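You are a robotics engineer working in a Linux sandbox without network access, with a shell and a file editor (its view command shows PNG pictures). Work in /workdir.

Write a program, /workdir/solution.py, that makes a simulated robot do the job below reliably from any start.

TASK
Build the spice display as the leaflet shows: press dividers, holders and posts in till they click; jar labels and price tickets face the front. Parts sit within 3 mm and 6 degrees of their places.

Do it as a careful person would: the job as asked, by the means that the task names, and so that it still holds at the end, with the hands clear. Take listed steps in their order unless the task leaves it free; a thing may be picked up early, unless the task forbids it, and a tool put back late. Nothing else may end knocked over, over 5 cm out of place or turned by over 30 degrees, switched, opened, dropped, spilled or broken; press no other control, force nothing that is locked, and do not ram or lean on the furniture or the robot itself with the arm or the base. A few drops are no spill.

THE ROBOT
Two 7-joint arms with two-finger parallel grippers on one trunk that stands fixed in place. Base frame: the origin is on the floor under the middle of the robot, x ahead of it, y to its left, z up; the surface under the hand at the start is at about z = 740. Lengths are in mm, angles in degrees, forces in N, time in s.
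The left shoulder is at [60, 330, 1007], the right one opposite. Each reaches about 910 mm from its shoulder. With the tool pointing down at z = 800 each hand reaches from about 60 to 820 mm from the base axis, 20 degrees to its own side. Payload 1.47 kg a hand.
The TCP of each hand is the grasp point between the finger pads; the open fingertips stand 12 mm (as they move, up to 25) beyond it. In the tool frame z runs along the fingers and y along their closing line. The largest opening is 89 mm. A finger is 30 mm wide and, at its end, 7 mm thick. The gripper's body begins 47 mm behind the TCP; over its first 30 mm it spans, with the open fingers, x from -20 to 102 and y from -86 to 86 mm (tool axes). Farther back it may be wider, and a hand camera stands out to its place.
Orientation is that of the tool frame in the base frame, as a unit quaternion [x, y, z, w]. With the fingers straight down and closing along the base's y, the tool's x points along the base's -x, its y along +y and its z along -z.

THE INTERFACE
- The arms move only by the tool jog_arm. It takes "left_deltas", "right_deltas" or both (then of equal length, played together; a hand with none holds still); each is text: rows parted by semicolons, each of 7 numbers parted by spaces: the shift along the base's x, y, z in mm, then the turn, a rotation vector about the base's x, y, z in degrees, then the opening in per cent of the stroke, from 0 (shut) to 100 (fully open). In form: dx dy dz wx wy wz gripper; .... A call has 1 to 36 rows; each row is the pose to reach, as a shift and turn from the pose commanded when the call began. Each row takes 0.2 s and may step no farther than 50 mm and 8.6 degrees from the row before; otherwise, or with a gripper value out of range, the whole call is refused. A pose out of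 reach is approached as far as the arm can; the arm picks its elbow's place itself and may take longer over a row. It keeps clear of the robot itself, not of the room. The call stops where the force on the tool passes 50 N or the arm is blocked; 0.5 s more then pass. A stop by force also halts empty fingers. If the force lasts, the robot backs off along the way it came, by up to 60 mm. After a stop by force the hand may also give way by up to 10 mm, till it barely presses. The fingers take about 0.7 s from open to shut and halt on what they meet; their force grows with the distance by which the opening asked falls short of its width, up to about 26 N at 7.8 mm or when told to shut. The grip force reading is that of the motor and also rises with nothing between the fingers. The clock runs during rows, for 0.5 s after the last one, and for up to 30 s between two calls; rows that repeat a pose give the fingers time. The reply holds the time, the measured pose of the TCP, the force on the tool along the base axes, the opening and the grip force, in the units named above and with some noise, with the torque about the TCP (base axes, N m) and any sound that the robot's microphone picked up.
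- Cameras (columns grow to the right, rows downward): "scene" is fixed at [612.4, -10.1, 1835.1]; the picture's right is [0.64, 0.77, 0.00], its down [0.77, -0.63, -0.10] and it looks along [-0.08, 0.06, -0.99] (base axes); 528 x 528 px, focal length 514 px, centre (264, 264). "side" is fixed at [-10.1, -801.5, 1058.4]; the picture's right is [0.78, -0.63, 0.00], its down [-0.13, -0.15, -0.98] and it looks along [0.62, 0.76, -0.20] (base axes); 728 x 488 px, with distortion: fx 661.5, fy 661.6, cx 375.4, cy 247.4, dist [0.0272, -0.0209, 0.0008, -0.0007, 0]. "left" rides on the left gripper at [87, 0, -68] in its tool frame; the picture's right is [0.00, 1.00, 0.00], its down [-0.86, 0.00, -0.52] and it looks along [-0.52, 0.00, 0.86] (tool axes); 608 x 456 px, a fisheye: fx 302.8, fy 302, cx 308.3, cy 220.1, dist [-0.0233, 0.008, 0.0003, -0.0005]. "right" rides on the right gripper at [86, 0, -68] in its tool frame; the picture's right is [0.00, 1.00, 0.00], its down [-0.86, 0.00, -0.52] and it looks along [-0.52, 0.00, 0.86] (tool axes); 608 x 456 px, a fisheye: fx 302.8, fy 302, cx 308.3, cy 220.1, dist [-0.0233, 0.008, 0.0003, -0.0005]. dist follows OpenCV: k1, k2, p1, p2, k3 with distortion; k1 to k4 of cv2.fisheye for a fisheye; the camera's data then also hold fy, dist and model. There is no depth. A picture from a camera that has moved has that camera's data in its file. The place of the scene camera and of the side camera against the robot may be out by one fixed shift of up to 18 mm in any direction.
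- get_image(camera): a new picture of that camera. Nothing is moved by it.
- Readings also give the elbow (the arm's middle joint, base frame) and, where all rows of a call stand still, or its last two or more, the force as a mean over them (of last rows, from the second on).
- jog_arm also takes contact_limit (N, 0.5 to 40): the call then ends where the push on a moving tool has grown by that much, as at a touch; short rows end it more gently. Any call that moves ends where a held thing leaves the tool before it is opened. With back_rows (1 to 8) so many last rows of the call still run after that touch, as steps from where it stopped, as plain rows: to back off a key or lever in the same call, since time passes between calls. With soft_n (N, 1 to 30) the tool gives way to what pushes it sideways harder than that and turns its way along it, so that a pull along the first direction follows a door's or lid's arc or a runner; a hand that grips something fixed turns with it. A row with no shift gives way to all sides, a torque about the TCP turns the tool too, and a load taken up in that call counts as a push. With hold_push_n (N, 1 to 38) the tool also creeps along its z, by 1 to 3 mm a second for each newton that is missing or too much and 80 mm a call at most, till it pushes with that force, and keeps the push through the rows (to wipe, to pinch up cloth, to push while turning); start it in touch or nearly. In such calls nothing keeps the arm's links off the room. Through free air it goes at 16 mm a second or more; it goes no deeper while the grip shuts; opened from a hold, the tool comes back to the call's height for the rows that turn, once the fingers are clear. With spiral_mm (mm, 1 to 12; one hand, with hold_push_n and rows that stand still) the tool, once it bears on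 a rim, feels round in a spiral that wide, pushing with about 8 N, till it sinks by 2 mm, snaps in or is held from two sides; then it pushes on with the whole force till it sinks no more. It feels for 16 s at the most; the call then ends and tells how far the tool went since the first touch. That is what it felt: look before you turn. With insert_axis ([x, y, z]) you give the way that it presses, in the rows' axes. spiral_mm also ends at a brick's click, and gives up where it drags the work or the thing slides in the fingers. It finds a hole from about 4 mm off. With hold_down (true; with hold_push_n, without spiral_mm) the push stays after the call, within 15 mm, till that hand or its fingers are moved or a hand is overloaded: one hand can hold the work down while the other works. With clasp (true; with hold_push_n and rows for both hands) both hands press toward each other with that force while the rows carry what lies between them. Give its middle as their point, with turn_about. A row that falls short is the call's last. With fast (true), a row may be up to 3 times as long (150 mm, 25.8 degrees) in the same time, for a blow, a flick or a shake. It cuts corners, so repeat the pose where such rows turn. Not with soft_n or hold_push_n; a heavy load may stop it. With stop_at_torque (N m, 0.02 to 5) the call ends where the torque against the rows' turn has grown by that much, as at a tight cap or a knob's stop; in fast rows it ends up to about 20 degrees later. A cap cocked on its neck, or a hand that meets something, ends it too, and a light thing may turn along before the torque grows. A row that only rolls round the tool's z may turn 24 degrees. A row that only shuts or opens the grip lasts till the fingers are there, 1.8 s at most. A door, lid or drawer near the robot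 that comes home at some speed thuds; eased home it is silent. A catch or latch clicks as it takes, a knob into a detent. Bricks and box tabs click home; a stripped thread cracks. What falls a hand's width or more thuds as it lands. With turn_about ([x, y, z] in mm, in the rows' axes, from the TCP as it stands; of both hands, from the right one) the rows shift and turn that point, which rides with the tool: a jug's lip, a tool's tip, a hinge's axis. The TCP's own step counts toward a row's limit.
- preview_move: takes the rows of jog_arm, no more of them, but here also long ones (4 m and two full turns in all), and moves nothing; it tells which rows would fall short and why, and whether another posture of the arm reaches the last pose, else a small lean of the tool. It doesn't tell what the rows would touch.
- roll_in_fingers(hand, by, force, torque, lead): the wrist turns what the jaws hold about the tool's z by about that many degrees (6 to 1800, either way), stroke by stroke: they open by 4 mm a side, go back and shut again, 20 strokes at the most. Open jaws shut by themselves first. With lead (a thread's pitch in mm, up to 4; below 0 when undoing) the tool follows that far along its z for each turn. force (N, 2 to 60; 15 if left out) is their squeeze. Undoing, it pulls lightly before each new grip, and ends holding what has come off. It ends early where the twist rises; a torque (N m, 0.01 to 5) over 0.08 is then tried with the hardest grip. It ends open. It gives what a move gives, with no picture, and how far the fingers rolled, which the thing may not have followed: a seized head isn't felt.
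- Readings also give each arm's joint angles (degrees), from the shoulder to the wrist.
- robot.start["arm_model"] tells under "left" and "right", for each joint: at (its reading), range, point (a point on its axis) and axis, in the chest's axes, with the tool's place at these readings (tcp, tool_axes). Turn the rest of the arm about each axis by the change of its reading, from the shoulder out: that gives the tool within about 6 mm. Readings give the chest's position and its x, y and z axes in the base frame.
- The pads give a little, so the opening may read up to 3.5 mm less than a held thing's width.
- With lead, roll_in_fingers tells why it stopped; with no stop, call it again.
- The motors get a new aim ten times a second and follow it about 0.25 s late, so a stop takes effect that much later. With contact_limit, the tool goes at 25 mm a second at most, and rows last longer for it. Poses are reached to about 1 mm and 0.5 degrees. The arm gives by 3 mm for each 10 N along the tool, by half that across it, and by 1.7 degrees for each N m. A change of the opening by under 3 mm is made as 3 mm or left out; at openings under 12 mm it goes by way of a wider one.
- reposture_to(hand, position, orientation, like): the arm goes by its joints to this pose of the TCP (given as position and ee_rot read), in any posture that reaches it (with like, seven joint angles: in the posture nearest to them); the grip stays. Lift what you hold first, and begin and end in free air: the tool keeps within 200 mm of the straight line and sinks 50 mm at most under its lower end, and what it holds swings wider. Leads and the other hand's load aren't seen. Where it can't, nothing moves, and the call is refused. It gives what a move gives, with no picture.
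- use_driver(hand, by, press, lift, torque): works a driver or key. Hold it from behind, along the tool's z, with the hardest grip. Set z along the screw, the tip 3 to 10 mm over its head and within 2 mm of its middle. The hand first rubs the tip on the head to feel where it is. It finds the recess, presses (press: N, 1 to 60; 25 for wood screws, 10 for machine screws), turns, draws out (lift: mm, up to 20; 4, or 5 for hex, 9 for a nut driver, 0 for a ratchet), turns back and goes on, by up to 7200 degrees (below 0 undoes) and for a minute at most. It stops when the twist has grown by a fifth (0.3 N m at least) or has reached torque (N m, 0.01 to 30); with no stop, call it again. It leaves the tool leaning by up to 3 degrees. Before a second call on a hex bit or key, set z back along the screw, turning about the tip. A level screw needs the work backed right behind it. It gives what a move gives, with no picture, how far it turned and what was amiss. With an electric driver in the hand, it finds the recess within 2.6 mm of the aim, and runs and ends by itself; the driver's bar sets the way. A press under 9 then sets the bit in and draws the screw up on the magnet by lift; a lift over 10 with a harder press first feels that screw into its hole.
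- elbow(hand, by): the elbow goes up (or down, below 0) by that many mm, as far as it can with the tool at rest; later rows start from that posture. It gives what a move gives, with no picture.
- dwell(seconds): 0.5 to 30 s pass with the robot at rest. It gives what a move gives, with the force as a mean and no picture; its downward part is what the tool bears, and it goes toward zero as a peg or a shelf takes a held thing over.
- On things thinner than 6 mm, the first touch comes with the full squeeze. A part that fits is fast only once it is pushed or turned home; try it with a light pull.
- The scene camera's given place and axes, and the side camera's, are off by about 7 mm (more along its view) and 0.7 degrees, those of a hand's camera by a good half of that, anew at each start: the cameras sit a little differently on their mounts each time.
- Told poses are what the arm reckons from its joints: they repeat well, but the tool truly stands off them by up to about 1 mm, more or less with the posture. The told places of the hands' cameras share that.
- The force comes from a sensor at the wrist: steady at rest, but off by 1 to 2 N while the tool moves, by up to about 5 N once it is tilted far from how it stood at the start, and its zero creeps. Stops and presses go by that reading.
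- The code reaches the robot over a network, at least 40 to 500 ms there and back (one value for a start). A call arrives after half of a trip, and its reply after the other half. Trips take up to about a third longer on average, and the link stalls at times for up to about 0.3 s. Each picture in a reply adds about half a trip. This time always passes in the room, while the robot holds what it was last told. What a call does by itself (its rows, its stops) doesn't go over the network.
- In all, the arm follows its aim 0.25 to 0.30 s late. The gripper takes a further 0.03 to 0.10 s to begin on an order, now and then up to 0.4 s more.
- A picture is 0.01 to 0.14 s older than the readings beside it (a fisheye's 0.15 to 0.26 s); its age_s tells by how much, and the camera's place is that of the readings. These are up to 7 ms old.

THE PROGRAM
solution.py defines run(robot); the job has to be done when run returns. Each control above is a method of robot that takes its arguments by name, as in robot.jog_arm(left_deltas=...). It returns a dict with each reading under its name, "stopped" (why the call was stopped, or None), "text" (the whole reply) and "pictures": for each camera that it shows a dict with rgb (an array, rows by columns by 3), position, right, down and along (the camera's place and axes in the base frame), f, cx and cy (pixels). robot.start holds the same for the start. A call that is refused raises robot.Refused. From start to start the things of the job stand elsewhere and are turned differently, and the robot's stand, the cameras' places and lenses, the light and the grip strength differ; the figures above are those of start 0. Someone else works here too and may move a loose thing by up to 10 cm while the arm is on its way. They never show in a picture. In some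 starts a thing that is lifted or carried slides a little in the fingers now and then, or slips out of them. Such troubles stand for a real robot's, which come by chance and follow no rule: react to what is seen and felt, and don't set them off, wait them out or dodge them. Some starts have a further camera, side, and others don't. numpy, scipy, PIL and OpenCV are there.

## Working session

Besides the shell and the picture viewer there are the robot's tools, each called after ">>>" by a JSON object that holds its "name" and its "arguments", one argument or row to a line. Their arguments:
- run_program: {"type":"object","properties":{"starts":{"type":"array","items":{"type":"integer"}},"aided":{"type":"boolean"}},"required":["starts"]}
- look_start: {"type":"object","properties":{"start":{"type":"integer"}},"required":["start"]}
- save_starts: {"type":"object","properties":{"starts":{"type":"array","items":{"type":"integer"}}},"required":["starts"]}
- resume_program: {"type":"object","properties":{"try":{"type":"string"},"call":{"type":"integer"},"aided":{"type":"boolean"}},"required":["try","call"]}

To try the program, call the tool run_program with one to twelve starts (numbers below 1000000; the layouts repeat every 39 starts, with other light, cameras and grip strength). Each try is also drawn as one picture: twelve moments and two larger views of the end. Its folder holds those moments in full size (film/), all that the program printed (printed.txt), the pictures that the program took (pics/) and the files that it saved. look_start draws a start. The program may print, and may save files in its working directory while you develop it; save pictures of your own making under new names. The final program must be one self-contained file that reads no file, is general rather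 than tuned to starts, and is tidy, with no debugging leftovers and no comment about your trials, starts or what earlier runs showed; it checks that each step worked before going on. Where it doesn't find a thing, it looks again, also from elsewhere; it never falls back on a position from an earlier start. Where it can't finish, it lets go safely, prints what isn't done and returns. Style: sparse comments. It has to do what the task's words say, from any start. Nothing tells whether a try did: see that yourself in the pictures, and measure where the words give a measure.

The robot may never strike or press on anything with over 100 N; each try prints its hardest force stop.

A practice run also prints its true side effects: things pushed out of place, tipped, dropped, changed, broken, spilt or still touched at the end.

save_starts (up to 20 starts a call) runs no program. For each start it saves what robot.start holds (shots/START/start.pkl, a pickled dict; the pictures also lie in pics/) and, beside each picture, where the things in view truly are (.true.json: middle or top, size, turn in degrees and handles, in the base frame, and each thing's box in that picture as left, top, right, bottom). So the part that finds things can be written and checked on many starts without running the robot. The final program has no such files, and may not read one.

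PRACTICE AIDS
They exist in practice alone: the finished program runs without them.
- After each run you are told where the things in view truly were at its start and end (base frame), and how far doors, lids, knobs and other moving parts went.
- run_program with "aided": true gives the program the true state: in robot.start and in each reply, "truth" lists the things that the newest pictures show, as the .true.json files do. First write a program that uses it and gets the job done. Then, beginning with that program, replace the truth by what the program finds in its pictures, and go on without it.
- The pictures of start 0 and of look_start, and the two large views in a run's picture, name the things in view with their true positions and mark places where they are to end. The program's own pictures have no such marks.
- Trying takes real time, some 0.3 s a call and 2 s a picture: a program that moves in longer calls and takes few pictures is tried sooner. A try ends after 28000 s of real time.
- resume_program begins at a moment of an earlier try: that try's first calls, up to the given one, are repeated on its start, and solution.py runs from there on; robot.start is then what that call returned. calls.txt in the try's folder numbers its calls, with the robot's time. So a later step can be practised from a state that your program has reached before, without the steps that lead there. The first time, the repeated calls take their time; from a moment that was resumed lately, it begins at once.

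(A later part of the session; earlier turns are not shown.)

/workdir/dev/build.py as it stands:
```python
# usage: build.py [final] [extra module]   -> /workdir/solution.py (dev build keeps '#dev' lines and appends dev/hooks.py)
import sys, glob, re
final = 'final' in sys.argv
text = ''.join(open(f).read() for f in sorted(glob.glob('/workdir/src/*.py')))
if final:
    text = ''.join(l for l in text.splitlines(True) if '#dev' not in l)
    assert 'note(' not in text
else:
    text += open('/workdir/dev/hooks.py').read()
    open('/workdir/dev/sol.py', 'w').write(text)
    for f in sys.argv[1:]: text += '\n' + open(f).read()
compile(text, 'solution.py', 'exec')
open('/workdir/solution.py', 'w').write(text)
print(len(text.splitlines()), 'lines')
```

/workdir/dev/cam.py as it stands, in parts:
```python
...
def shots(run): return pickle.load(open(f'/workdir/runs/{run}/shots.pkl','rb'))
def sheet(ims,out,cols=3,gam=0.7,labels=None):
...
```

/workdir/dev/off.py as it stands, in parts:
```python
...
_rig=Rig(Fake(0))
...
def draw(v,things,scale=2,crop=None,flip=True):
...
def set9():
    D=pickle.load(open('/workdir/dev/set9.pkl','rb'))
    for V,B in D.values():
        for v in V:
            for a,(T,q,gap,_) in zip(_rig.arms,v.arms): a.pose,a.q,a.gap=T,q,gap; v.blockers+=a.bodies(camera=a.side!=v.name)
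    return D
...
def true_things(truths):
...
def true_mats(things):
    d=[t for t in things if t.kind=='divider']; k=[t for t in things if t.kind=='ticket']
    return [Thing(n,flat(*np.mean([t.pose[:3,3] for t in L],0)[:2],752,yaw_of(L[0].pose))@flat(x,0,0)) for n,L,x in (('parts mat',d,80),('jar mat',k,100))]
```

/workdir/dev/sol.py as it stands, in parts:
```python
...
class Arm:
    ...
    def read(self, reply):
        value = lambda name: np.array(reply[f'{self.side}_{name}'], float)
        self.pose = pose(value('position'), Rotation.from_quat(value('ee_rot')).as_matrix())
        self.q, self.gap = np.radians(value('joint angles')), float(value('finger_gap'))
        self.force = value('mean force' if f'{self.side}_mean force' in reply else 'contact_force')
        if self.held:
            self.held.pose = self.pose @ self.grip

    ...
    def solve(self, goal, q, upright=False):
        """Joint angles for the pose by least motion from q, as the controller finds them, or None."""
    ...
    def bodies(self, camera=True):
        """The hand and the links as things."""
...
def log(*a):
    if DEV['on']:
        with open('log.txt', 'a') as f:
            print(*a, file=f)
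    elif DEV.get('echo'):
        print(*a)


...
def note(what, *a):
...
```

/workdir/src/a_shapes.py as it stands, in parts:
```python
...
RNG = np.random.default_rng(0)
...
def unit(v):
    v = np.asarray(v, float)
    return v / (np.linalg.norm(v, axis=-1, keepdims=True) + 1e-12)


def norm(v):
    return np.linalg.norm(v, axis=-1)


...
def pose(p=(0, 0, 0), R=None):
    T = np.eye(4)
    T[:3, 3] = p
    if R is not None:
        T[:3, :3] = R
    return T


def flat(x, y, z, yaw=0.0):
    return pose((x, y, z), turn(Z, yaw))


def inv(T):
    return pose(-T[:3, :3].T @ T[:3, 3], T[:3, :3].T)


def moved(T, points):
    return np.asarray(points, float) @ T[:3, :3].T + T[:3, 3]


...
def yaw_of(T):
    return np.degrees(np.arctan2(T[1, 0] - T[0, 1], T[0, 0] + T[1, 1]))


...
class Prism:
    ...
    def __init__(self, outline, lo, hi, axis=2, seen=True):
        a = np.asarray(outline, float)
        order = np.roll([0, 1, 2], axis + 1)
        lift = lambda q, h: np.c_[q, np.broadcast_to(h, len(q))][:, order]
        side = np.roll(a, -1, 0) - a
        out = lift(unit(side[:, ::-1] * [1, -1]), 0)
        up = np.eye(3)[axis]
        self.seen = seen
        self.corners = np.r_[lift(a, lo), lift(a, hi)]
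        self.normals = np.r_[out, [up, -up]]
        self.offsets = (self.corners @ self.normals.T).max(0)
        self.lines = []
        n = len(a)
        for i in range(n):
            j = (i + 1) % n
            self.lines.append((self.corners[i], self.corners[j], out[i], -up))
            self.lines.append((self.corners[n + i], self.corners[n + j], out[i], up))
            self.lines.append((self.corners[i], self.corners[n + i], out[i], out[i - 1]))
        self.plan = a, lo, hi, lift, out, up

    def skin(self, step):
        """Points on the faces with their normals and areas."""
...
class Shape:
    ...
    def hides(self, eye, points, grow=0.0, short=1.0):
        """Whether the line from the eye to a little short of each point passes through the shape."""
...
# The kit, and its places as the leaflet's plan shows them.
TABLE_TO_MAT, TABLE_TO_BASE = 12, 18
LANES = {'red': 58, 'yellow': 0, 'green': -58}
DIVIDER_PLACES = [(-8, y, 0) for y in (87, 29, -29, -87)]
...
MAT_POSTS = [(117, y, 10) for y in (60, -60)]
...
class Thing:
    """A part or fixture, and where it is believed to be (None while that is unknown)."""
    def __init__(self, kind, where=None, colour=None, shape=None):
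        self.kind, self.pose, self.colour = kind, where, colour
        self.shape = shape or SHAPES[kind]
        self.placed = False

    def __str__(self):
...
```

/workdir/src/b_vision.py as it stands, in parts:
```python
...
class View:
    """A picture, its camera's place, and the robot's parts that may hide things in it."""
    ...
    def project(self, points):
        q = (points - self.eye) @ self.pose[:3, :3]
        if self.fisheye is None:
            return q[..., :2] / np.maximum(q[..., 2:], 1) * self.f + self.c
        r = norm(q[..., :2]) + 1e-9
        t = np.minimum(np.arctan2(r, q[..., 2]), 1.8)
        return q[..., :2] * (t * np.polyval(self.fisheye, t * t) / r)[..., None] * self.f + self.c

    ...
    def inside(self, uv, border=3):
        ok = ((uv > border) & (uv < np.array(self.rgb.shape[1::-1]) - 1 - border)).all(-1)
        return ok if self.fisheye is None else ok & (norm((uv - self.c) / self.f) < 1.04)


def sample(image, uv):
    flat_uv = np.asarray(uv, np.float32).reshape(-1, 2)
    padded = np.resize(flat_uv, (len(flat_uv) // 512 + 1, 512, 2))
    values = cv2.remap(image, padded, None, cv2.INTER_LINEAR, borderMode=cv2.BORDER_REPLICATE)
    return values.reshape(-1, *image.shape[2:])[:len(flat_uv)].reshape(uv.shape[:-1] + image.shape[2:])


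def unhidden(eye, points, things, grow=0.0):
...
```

```bash
cd /workdir && cat > src/b_vision2.py <<'E'


# ---------------------------------------------------------------- colour

def soft(x, edge, width):
    return .5 + .5 * np.tanh((x - edge) / width)


def logs(view):
    if 'logs' not in view.maps:
        blurred = cv2.GaussianBlur(view.rgb.astype(np.float32), (0, 0), .7)
        view.maps['logs'] = np.log((blurred + 6) / (view.white + 6)).astype(np.float32)
    return view.maps['logs']


def likeness(view, paint):
    """For each pixel, from 0 to 1, how like that paint it is; the base plate counts as white."""
    if paint not in view.maps:
        L = cv2.GaussianBlur(logs(view), (0, 0), .6)
        a, b, light = L[..., 0] - L[..., 1], L[..., 1] - L[..., 2], L.mean(2)
        grey = lambda width: soft(-abs(a + b + .03), -width, .06) * soft(-abs(a - b), -.22, .06)
        view.maps[paint] = {
            'red': lambda: soft(a, .48, .1),
            'yellow': lambda: soft(b, .62, .12) * soft(-abs(a - .2), -.25, .08),
            'green': lambda: soft(b - a, .42, .1) * soft(-a, .2, .08),
            'blue': lambda: soft(-a - b, .31, .06) * soft(-b, .07, .05) * soft(light, -1.75, .15),
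            'wood': lambda: soft(a + b, .28, .07) * soft(-abs(b - a - .1), -.22, .06) * soft(-b, -.52, .08) * soft(light, -1.5, .2),
            'white': lambda: grey(.2) * soft(light, -.6, .15),
            'pale': lambda: grey(.22) * soft(light, -1.15, .15),
            'dark': lambda: np.maximum(grey(.34) * soft(-light, 1.1, .15), soft(-light, 1.7, .15) * soft(-abs(a - b), -.3, .1)),
            'ground': lambda: np.maximum(likeness(view, 'blue'), likeness(view, 'wood')),
            'any': lambda: 1 - likeness(view, 'ground'),
        }[paint]().astype(np.float32)
    return view.maps[paint]


def covered(view, things, grow=2):
    """The pixels that the things take up."""
    mask = np.zeros(view.rgb.shape[:2], np.uint8)
    for thing in things:
        for prism in thing.shape.prisms:
            points = moved(thing.pose, prism.frame)
            ahead = unit(points - view.eye) @ view.pose[:3, 2]
            if ahead.max() > .3:
                uv = view.project(points[ahead > -.1])
                cv2.fillConvexPoly(mask, cv2.convexHull(np.round(uv).astype(np.int32)), 1)
    return cv2.dilate(mask, np.ones((2 * grow + 1,) * 2, np.uint8)) > 0


def evidence(view, paint, others):
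    """For each pixel: up to 1 for the paint, down to -1 for bare table, mat or base, 0 on other known things."""
    base = covered(view, [t for t in others if t.kind == 'base'], 1)
    if paint == 'blue':
        E = likeness(view, 'blue') - likeness(view, 'wood')
    else:
        E = likeness(view, paint) - np.maximum(likeness(view, 'ground'), base * likeness(view, 'white'))
    if paint in ('pale', 'any'):
        E[base] = 0
    E[covered(view, [t for t in others if t.kind not in FLOORS] + view.blockers)] = 0
    if 'valid' not in view.maps:
        view.maps['valid'] = view.inside(np.stack(np.indices(E.shape)[::-1], -1), 1)
    return E * view.maps['valid']


def nudged(T, centre, frame, twists):
    """Poses T after each shift and turn (about centre), given in the axes of frame."""
    R = Rotation.from_rotvec(twists[:, 3:] @ frame.T, degrees=True).as_matrix()
    poses = np.tile(np.eye(4), (len(twists), 1, 1))
    poses[:, :3, :3] = R @ T[:3, :3]
    poses[:, :3, 3] = centre + twists[:, :3] @ frame.T + R @ (T[:3, 3] - centre)
    return poses


def maximise(score, size, rounds=7, count=200):
    """Cross-entropy search round 0, with a first spread of 1."""
    mean, root = np.zeros(size), np.eye(size)
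    for _ in range(rounds):
        trials = mean + RNG.standard_normal((count, size)) @ root
        trials[0] = mean
        values = score(trials)
        best = trials[np.argsort(-values)[:count // 10]]
        root = np.linalg.cholesky(.75 * np.cov(best.T).reshape(size, size) + .25 * root.T @ root).T
        mean = best[:5].mean(0)
    return mean


class Blotch:
    """Judges poses of a thing by the colours that its faces would cover."""

    def __init__(self, thing, views, others):
        self.thing, self.views = thing, views
        skin = thing.shape.skin
        keep = np.random.default_rng(1).permutation(len(skin))[:260]
        self.skin, self.area = skin[keep], skin[keep, 6] * len(skin) / len(keep)
        self.main = self.skin[:, 2] > CAP if thing.kind == 'jar' else np.ones(len(keep), bool)
        self.maps = [[evidence(view, paint, others) for paint in (thing.paint, 'any')[:1 + (thing.kind == 'jar')]] for view in views]

    def __call__(self, poses):
        """For each pose, the area that speaks for it less that against, and the whole area in sight."""
        R = poses[:, :3, :3].transpose(0, 2, 1)
        points, normals = self.skin[:, :3] @ R + poses[:, None, :3, 3], self.skin[:, 3:6] @ R
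        score = whole = 0
        for view, maps in zip(self.views, self.maps):
            facing = np.maximum((unit(view.eye - points) * normals).sum(2), 0) * self.area * np.where(self.main, 1, .15)
            uv = view.project(points)
            E = np.where(self.main, sample(maps[0], uv), sample(maps[-1], uv))
            score, whole = score + (facing * E).sum(1), whole + (facing * abs(E)).sum(1)
        return score / len(self.views), whole / len(self.views)

    def share(self, T):
        """From -1 to 1: how far the colours agree with that pose; near 0 also where little of it is seen."""
        score, whole = self(T[None])
        return score[0] / (whole[0] + .02 * self.area.sum())

    def improve(self, T, spread):
        centre, spread = moved(T, self.thing.shape.centre), np.array(spread, float)
        poses = lambda x: nudged(T, centre, np.eye(3), x * spread)
        pull = .001 * self.area.sum()
        return poses(maximise(lambda x: self(poses(x))[0] - pull * (x * x).sum(1), 6, count=120)[None])[0]


# ---------------------------------------------------------------- edges

class Outline:
    """The edges of a thing that a view should show, and the image edges found across each of them."""

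    def __init__(self, thing, T, view, others, moves, reach):
        edges = thing.shape.edges
        eye = moved(inv(T), view.eye)
        towards = eye - edges[:, :3]
        first, second = (edges[:, 6:9] * towards).sum(1) > 0, (edges[:, 9:12] * towards).sum(1) > 0
        bend = (edges[:, 6:9] * edges[:, 9:12]).sum(1)
        keep = (first != second) | (first & second & ((bend < .8) | (bend > .9999)))
        keep[keep] = ~thing.shape.hides(eye, edges[keep, :3], -.15)
        points = moved(T, edges[:, :3])
        keep[keep] = view.inside(view.project(points[keep]), 5)
        keep[keep] = unhidden(view.eye, points[keep], others, .3) & unhidden(view.eye, points[keep], view.blockers, 1.5)
        edges, points, rim = edges[keep], points[keep], (first != second)[keep]
        self.uv = uv = view.project(points)
        along = view.project(points + edges[:, 3:6] @ T[:3, :3].T) - uv
        self.weight = np.minimum(norm(along) * edges[:, 12], 8) / 4 * np.where(rim, 1, .6)
        along = unit(along)
        across = along[:, ::-1] * (1, -1)
        outward = view.project(points + (edges[:, 6:9] + edges[:, 9:12]) @ T[:3, :3].T) - uv
        across *= np.where((across * outward).sum(1) < 0, -1, 1)[:, None]
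        self.slopes = np.stack([((view.project(moved(U, edges[:, :3])) - uv) * across).sum(1) for U in moves], 1) * 20
        steps = np.arange(-reach - 2, reach + 2.1, .5)
        line = uv[:, None] + across[:, None] * steps[:, None]
        profile = sum(sample(logs(view), line + along[:, None] * t) for t in (-2, -.7, .7, 2)) / 4
        change = norm(profile[:, 2:] - profile[:, :-2])
        before, here, after = change[:, :-2], change[:, 1:-1], change[:, 2:]
        strength = np.where((here > before) & (here >= after), here ** 2 / (here ** 2 + .003 + .25 * here), 0) ** .7
        if thing.paint not in ('any', 'pale') or thing.kind == 'holder':
            inner = sample(likeness(view, thing.paint), line[:, 2:-2] - 1.5 * across[:, None])
            painted = rim & (edges[:, 2] > CAP - 1 if thing.kind == 'jar' else True)
            strength *= np.where(painted[:, None], .45 + .75 * inner, 1)
        place = steps[2:-2] + .25 * (before - after) / np.minimum(before - 2 * here + after, -1e-9)
        best = np.argsort(-strength, 1)[:, :6]
        self.found, self.strength = np.take_along_axis(place, best, 1), np.take_along_axis(strength, best, 1)


def fit(thing, views, others, spread, frame=np.eye(3), start=None):
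    """Lays the thing's edges on those in the views. spread: how far off it may be (mm, degrees) in the frame's axes.

    Returns the pose, the share of the edges that was met, and the length of edge in sight (px).
    """
    start = thing.pose if start is None else start
    centre = moved(start, thing.shape.centre)
    basis = np.diag(np.array(spread, float))[np.array(spread) > 0]
    at = lambda x: nudged(start, centre, frame, np.atleast_2d(x) @ basis)
    x, size = np.zeros(len(basis)), len(basis)
    pixels = max(view.f[0] / norm(centre - view.eye) for view in views)
    wide = 2.2 * pixels * np.hypot(max(spread[:3]), np.radians(max(spread[3:])) * thing.shape.radius * .7)
    for scale, blur in ((1, 1.3), (.3, .9), (0, .7)):
        reach = int(np.clip(wide * scale + 3, 4, 30))
        outlines = [Outline(thing, at(x)[0], view, others, at(x + np.eye(size) / 20), reach) for view in views]
        weight, slopes, found, strength = (np.concatenate([getattr(o, name) for o in outlines])
                                           for name in ('weight', 'slopes', 'found', 'strength'))
        if weight.sum() < 4:
            return start, 0.0, 0.0
        step = np.zeros(size)
        if scale:
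            grid = np.arange(-reach - 3, reach + 3.1, .5)
            table = (strength[..., None] * np.exp(-.5 * ((grid - found[..., None]) / blur) ** 2)).max(1)
            rows = np.arange(len(table))

            def score(trials):
                index = np.clip(np.round((trials * scale @ slopes.T - grid[0]) * 2), 0, len(grid) - 1).astype(int)
                return table[rows, index] @ weight - .5 * ((x + trials * scale) ** 2).sum(1)

            step = scale * maximise(score, size, count=500)
        for _ in range(6):
            miss = found - (slopes @ step)[:, None]
            pull = strength * np.exp(-.5 * (miss / blur) ** 2)
            pick = np.arange(len(miss)), pull.argmax(1)
            w = weight * pull[pick] / blur ** 2
            step += np.linalg.solve(slopes.T @ (w[:, None] * slopes) + np.eye(size), slopes.T @ (w * miss[pick]) - x - step)
        x = x + step
    met = weight @ (np.minimum(strength / .25, 1) * np.exp(-.5 * (miss / .9) ** 2)).max(1) / weight.sum()
    note('fit', thing, start, at(x)[0], met, 4 * weight.sum(), [view.id for view in views])  #dev
    return at(x)[0], met, 4 * weight.sum()
E
python3 - <<'E'
s=open('/workdir/src/a_shapes.py').read()
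s=s.replace("        self.plan = a, lo, hi, lift, out, up\n","        self.plan = a, lo, hi, lift, out, up\n        self.frame = np.concatenate([np.linspace(p, q, int(norm(q - p) // 30) + 2) for p, q, _, _ in self.lines])\n")
s=s.replace("TABLE_TO_MAT, TABLE_TO_BASE = 12, 18\n","TABLE_TO_MAT, TABLE_TO_BASE, CAP = 12, 18, 66\nFLOORS = ('base', 'parts mat', 'jar mat')\nPAINTS = {'base': 'white', 'parts mat': 'blue', 'jar mat': 'blue', 'leaflet': 'pale', 'divider': 'dark', 'post': 'any',\n          'holder': 'pale', 'sign': 'green'}\n")
s=s.replace("        self.placed = False\n","        self.paint, self.placed = colour or PAINTS.get(kind), False\n")
open('/workdir/src/a_shapes.py','w').write(s)
E
python3 dev/build.py; python3 - <<'E'
import sys; sys.path.insert(0,'/workdir/dev')
from off import *
D=set9(); R={}
for s,(V,B) in D.items():
    th=true_things([v.truth for v in V]); pm,jm=true_mats(th); base=Thing('base',B); up=[t for t in th if not t.tilt]
    posts=[Thing('post',pm.pose@pose(p)) for p in MAT_POSTS]
    for t in up+posts+[pm,jm]:
        side='left' if t.kind in('jar','ticket','jar mat') else 'right'
        W=[v for v in V if v.name==side and not v.cal][:3]; t0=time.time()
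        T,met,n=fit(t,W,[o for o in up+posts+[pm,jm,base] if o is not t],(3,3,1.5,0,0,0 if t.kind in('jar','post') else 3),start=t.pose@flat(*RNG.normal(0,2.5,2),0,RNG.normal(0,2)))
        d=inv(t.pose)@T; R.setdefault(t.kind,[]).append([*(T-t.pose)[:3,3],yaw_of(d),met,n,time.time()-t0,Blotch(t,W,[o for o in up+posts+[pm,jm,base] if o is not t]).share(T)])
for k,r in R.items(): r=np.array(r); print('%-10s'%k,len(r),'mean',r.mean(0).round(2),'sd',r.std(0)[:5].round(2),'max',abs(r[:,:4]).max(0).round(1),r[:,[4,7]].min(0).round(2))
E
```

```text
1024 lines
sign       10 mean [   1.1     0.02   -0.53   -0.37    0.75 1517.43    0.16    0.86] sd [0.57 0.43 1.23 0.3  0.04] max [1.9 0.8 4.1 0.9] [0.68 0.74]
ticket     36 mean [ -0.48   0.38  -3.2    0.13   0.81 312.24   0.09   0.4 ] sd [0.73 0.52 0.96 0.53 0.05] max [1.9 1.9 5.  1.5] [ 0.71 -0.06]
jar        72 mean [  0.08  -0.31   0.7    0.04   0.67 986.97   0.06   0.72] sd [0.68 0.73 0.91 1.75 0.03] max [2.  2.5 2.2 4.2] [0.6  0.56]
divider    48 mean [  -0.31    0.49   -0.04   -0.13    0.8  1028.93    0.08    0.67] sd [0.75 0.36 1.4  0.22 0.06] max [1.8 1.5 4.3 1.1] [0.65 0.44]
holder     21 mean [  0.55   0.21  -1.51  -0.06   0.7  875.34   0.1    0.8 ] sd [0.58 1.01 0.82 0.47 0.04] max [1.5 2.4 3.9 0.9] [0.6  0.51]
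post       24 mean [  1.71   0.12  -0.2   -0.16   0.75 567.9    0.05   0.55] sd [0.65 0.5  0.85 1.85 0.06] max [3.  1.3 3.1 4.1] [0.63 0.27]
parts mat  12 mean [   0.14    0.11   -0.29   -0.11    0.85 2653.6     0.1     0.92] sd [0.4  0.36 0.68 0.09 0.06] max [0.8 0.8 1.9 0.2] [0.71 0.9 ]
jar mat    12 mean [  -0.55   -0.19   -1.1    -0.18    0.73 3725.74    0.1     0.9 ] sd [0.73 0.63 0.75 0.23 0.02] max [1.4 1.5 2.5 0.7] [0.69 0.89]
```

```bash
cd /workdir && cat >> dev/off.py <<'E'
from cam import shots
def old(run,i,D):
    s=shots(run)[i]; v=View(s['pic']); h=s['cam']; ref=[w for w in D[0][0] if w.name==h][0]; L=s['last']
    v.anchor=pose(L[h+'_position'],v.pose[:3,:3]); v.pose=v.anchor@inv(ref.anchor)@ref.pose; v.white=ref.white; v.id=i; v.name=h
    for a in _rig.arms: a.read(L); v.blockers+=a.bodies(camera=a.side!=h)
    return v
E
python3 - <<'E'
import sys; sys.path.insert(0,'/workdir/dev')
from off import *
D=set9(); V,B=D[0]; th=true_things([v.truth for v in V]); pm,jm=true_mats(th); base=Thing('base',flat(568,10,758)); posts=[Thing('post',pm.pose@pose(p)) for p in MAT_POSTS]
A=th+[pm,jm,base]+posts; ims=[]
for run,i,c,r,sc in (('005_start0',14,(448,230,765),60,5),('005_start0',14,(548,230,794),75,4),('005_start0',13,(448,310,760),300,1),('004_start0',15,(563,-208,762),60,5),('004_start0',16,(665,-350,830),100,3),('004_start0',12,(620,10,760),150,2),('004_start0',20,(563,-290,770),75,4),('004_start0',19,(640,-350,800),100,3),('005_start0',17,(448,310,760),100,3)):
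    ims.append(draw(old(run,i,D),A,sc,(c,r)))
sheet(ims,'a',3,.7)
E
```

```text
(no output)
```

View /workdir/view/a.png

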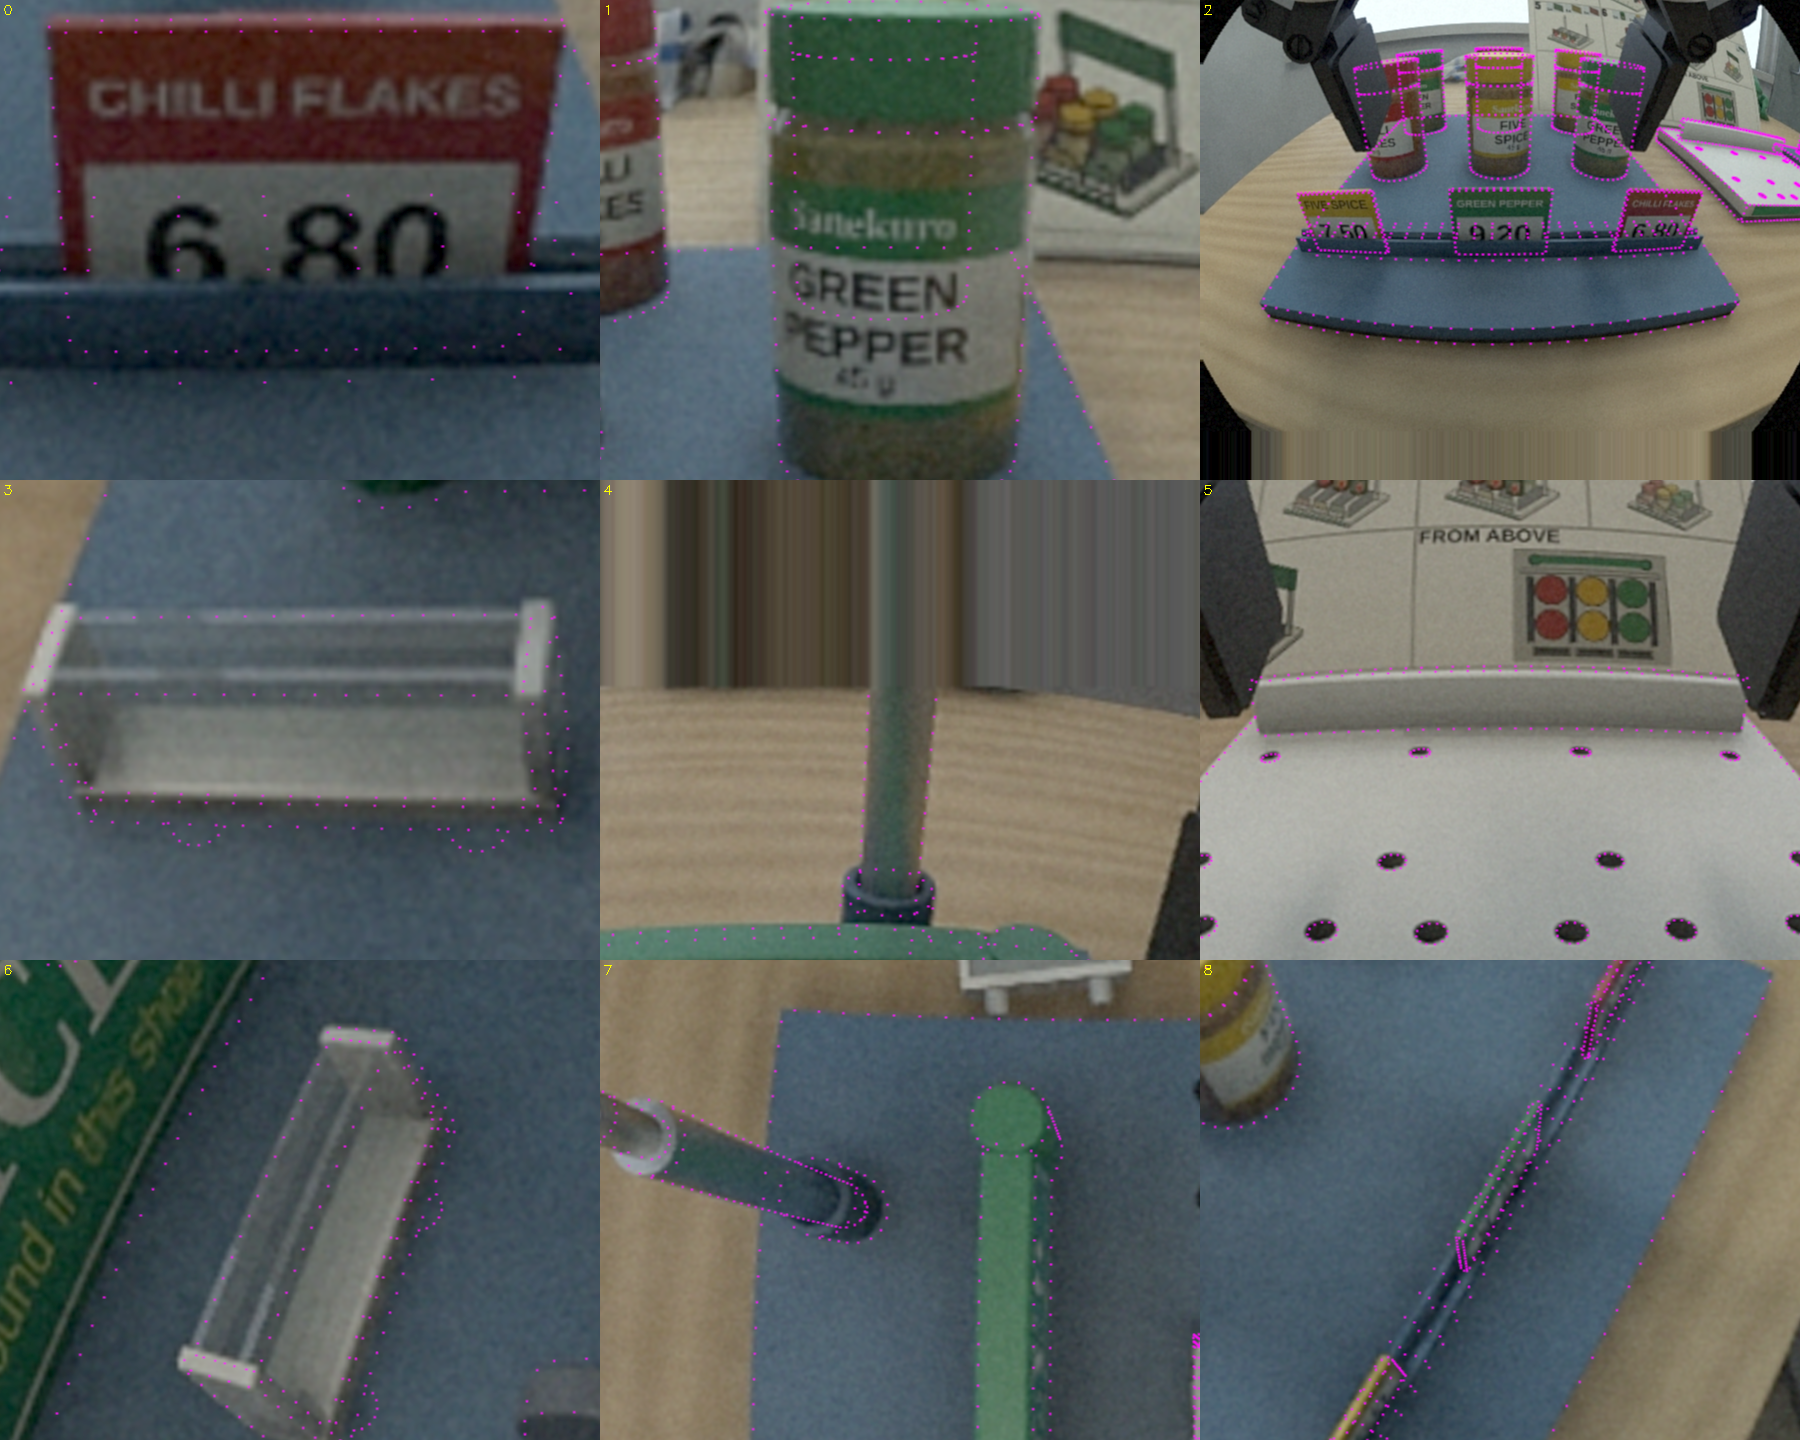

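```bash
cd /workdir && ls && ls src dev && wc -l src/*.py dev/*.py
```

```text
dev
pics
runs
shots
solution.py
src
start0
view
dev:
__pycache__
ba1.py
ba2.py
build.py
cam.py
corr0.npy
corr0L.npy
fake.py
g1.py
hooks.py
kin.py
leaf.py
lst.py
m1.py
m2.py
mk9.py
mont.py
off.py
rb.py
set9.pkl
sol.py
t_kin.py
top.py
v.py
x_survey.py

src:
a_shapes.py
b_vision.py
b_vision2.py
c_arms.py
   266 src/a_shapes.py
   154 src/b_vision.py
   201 src/b_vision2.py
   341 src/c_arms.py
    37 dev/ba1.py
    36 dev/ba2.py
    14 dev/build.py
    48 dev/cam.py
    23 dev/fake.py
     9 dev/g1.py
    62 dev/hooks.py
    24 dev/kin.py
    30 dev/leaf.py
    10 dev/lst.py
    16 dev/m1.py
     4 dev/m2.py
    18 dev/mk9.py
    22 dev/mont.py
    55 dev/off.py
    32 dev/rb.py
  1024 dev/sol.py
     9 dev/t_kin.py
     8 dev/top.py
    25 dev/v.py
    24 dev/x_survey.py
  2492 total
```

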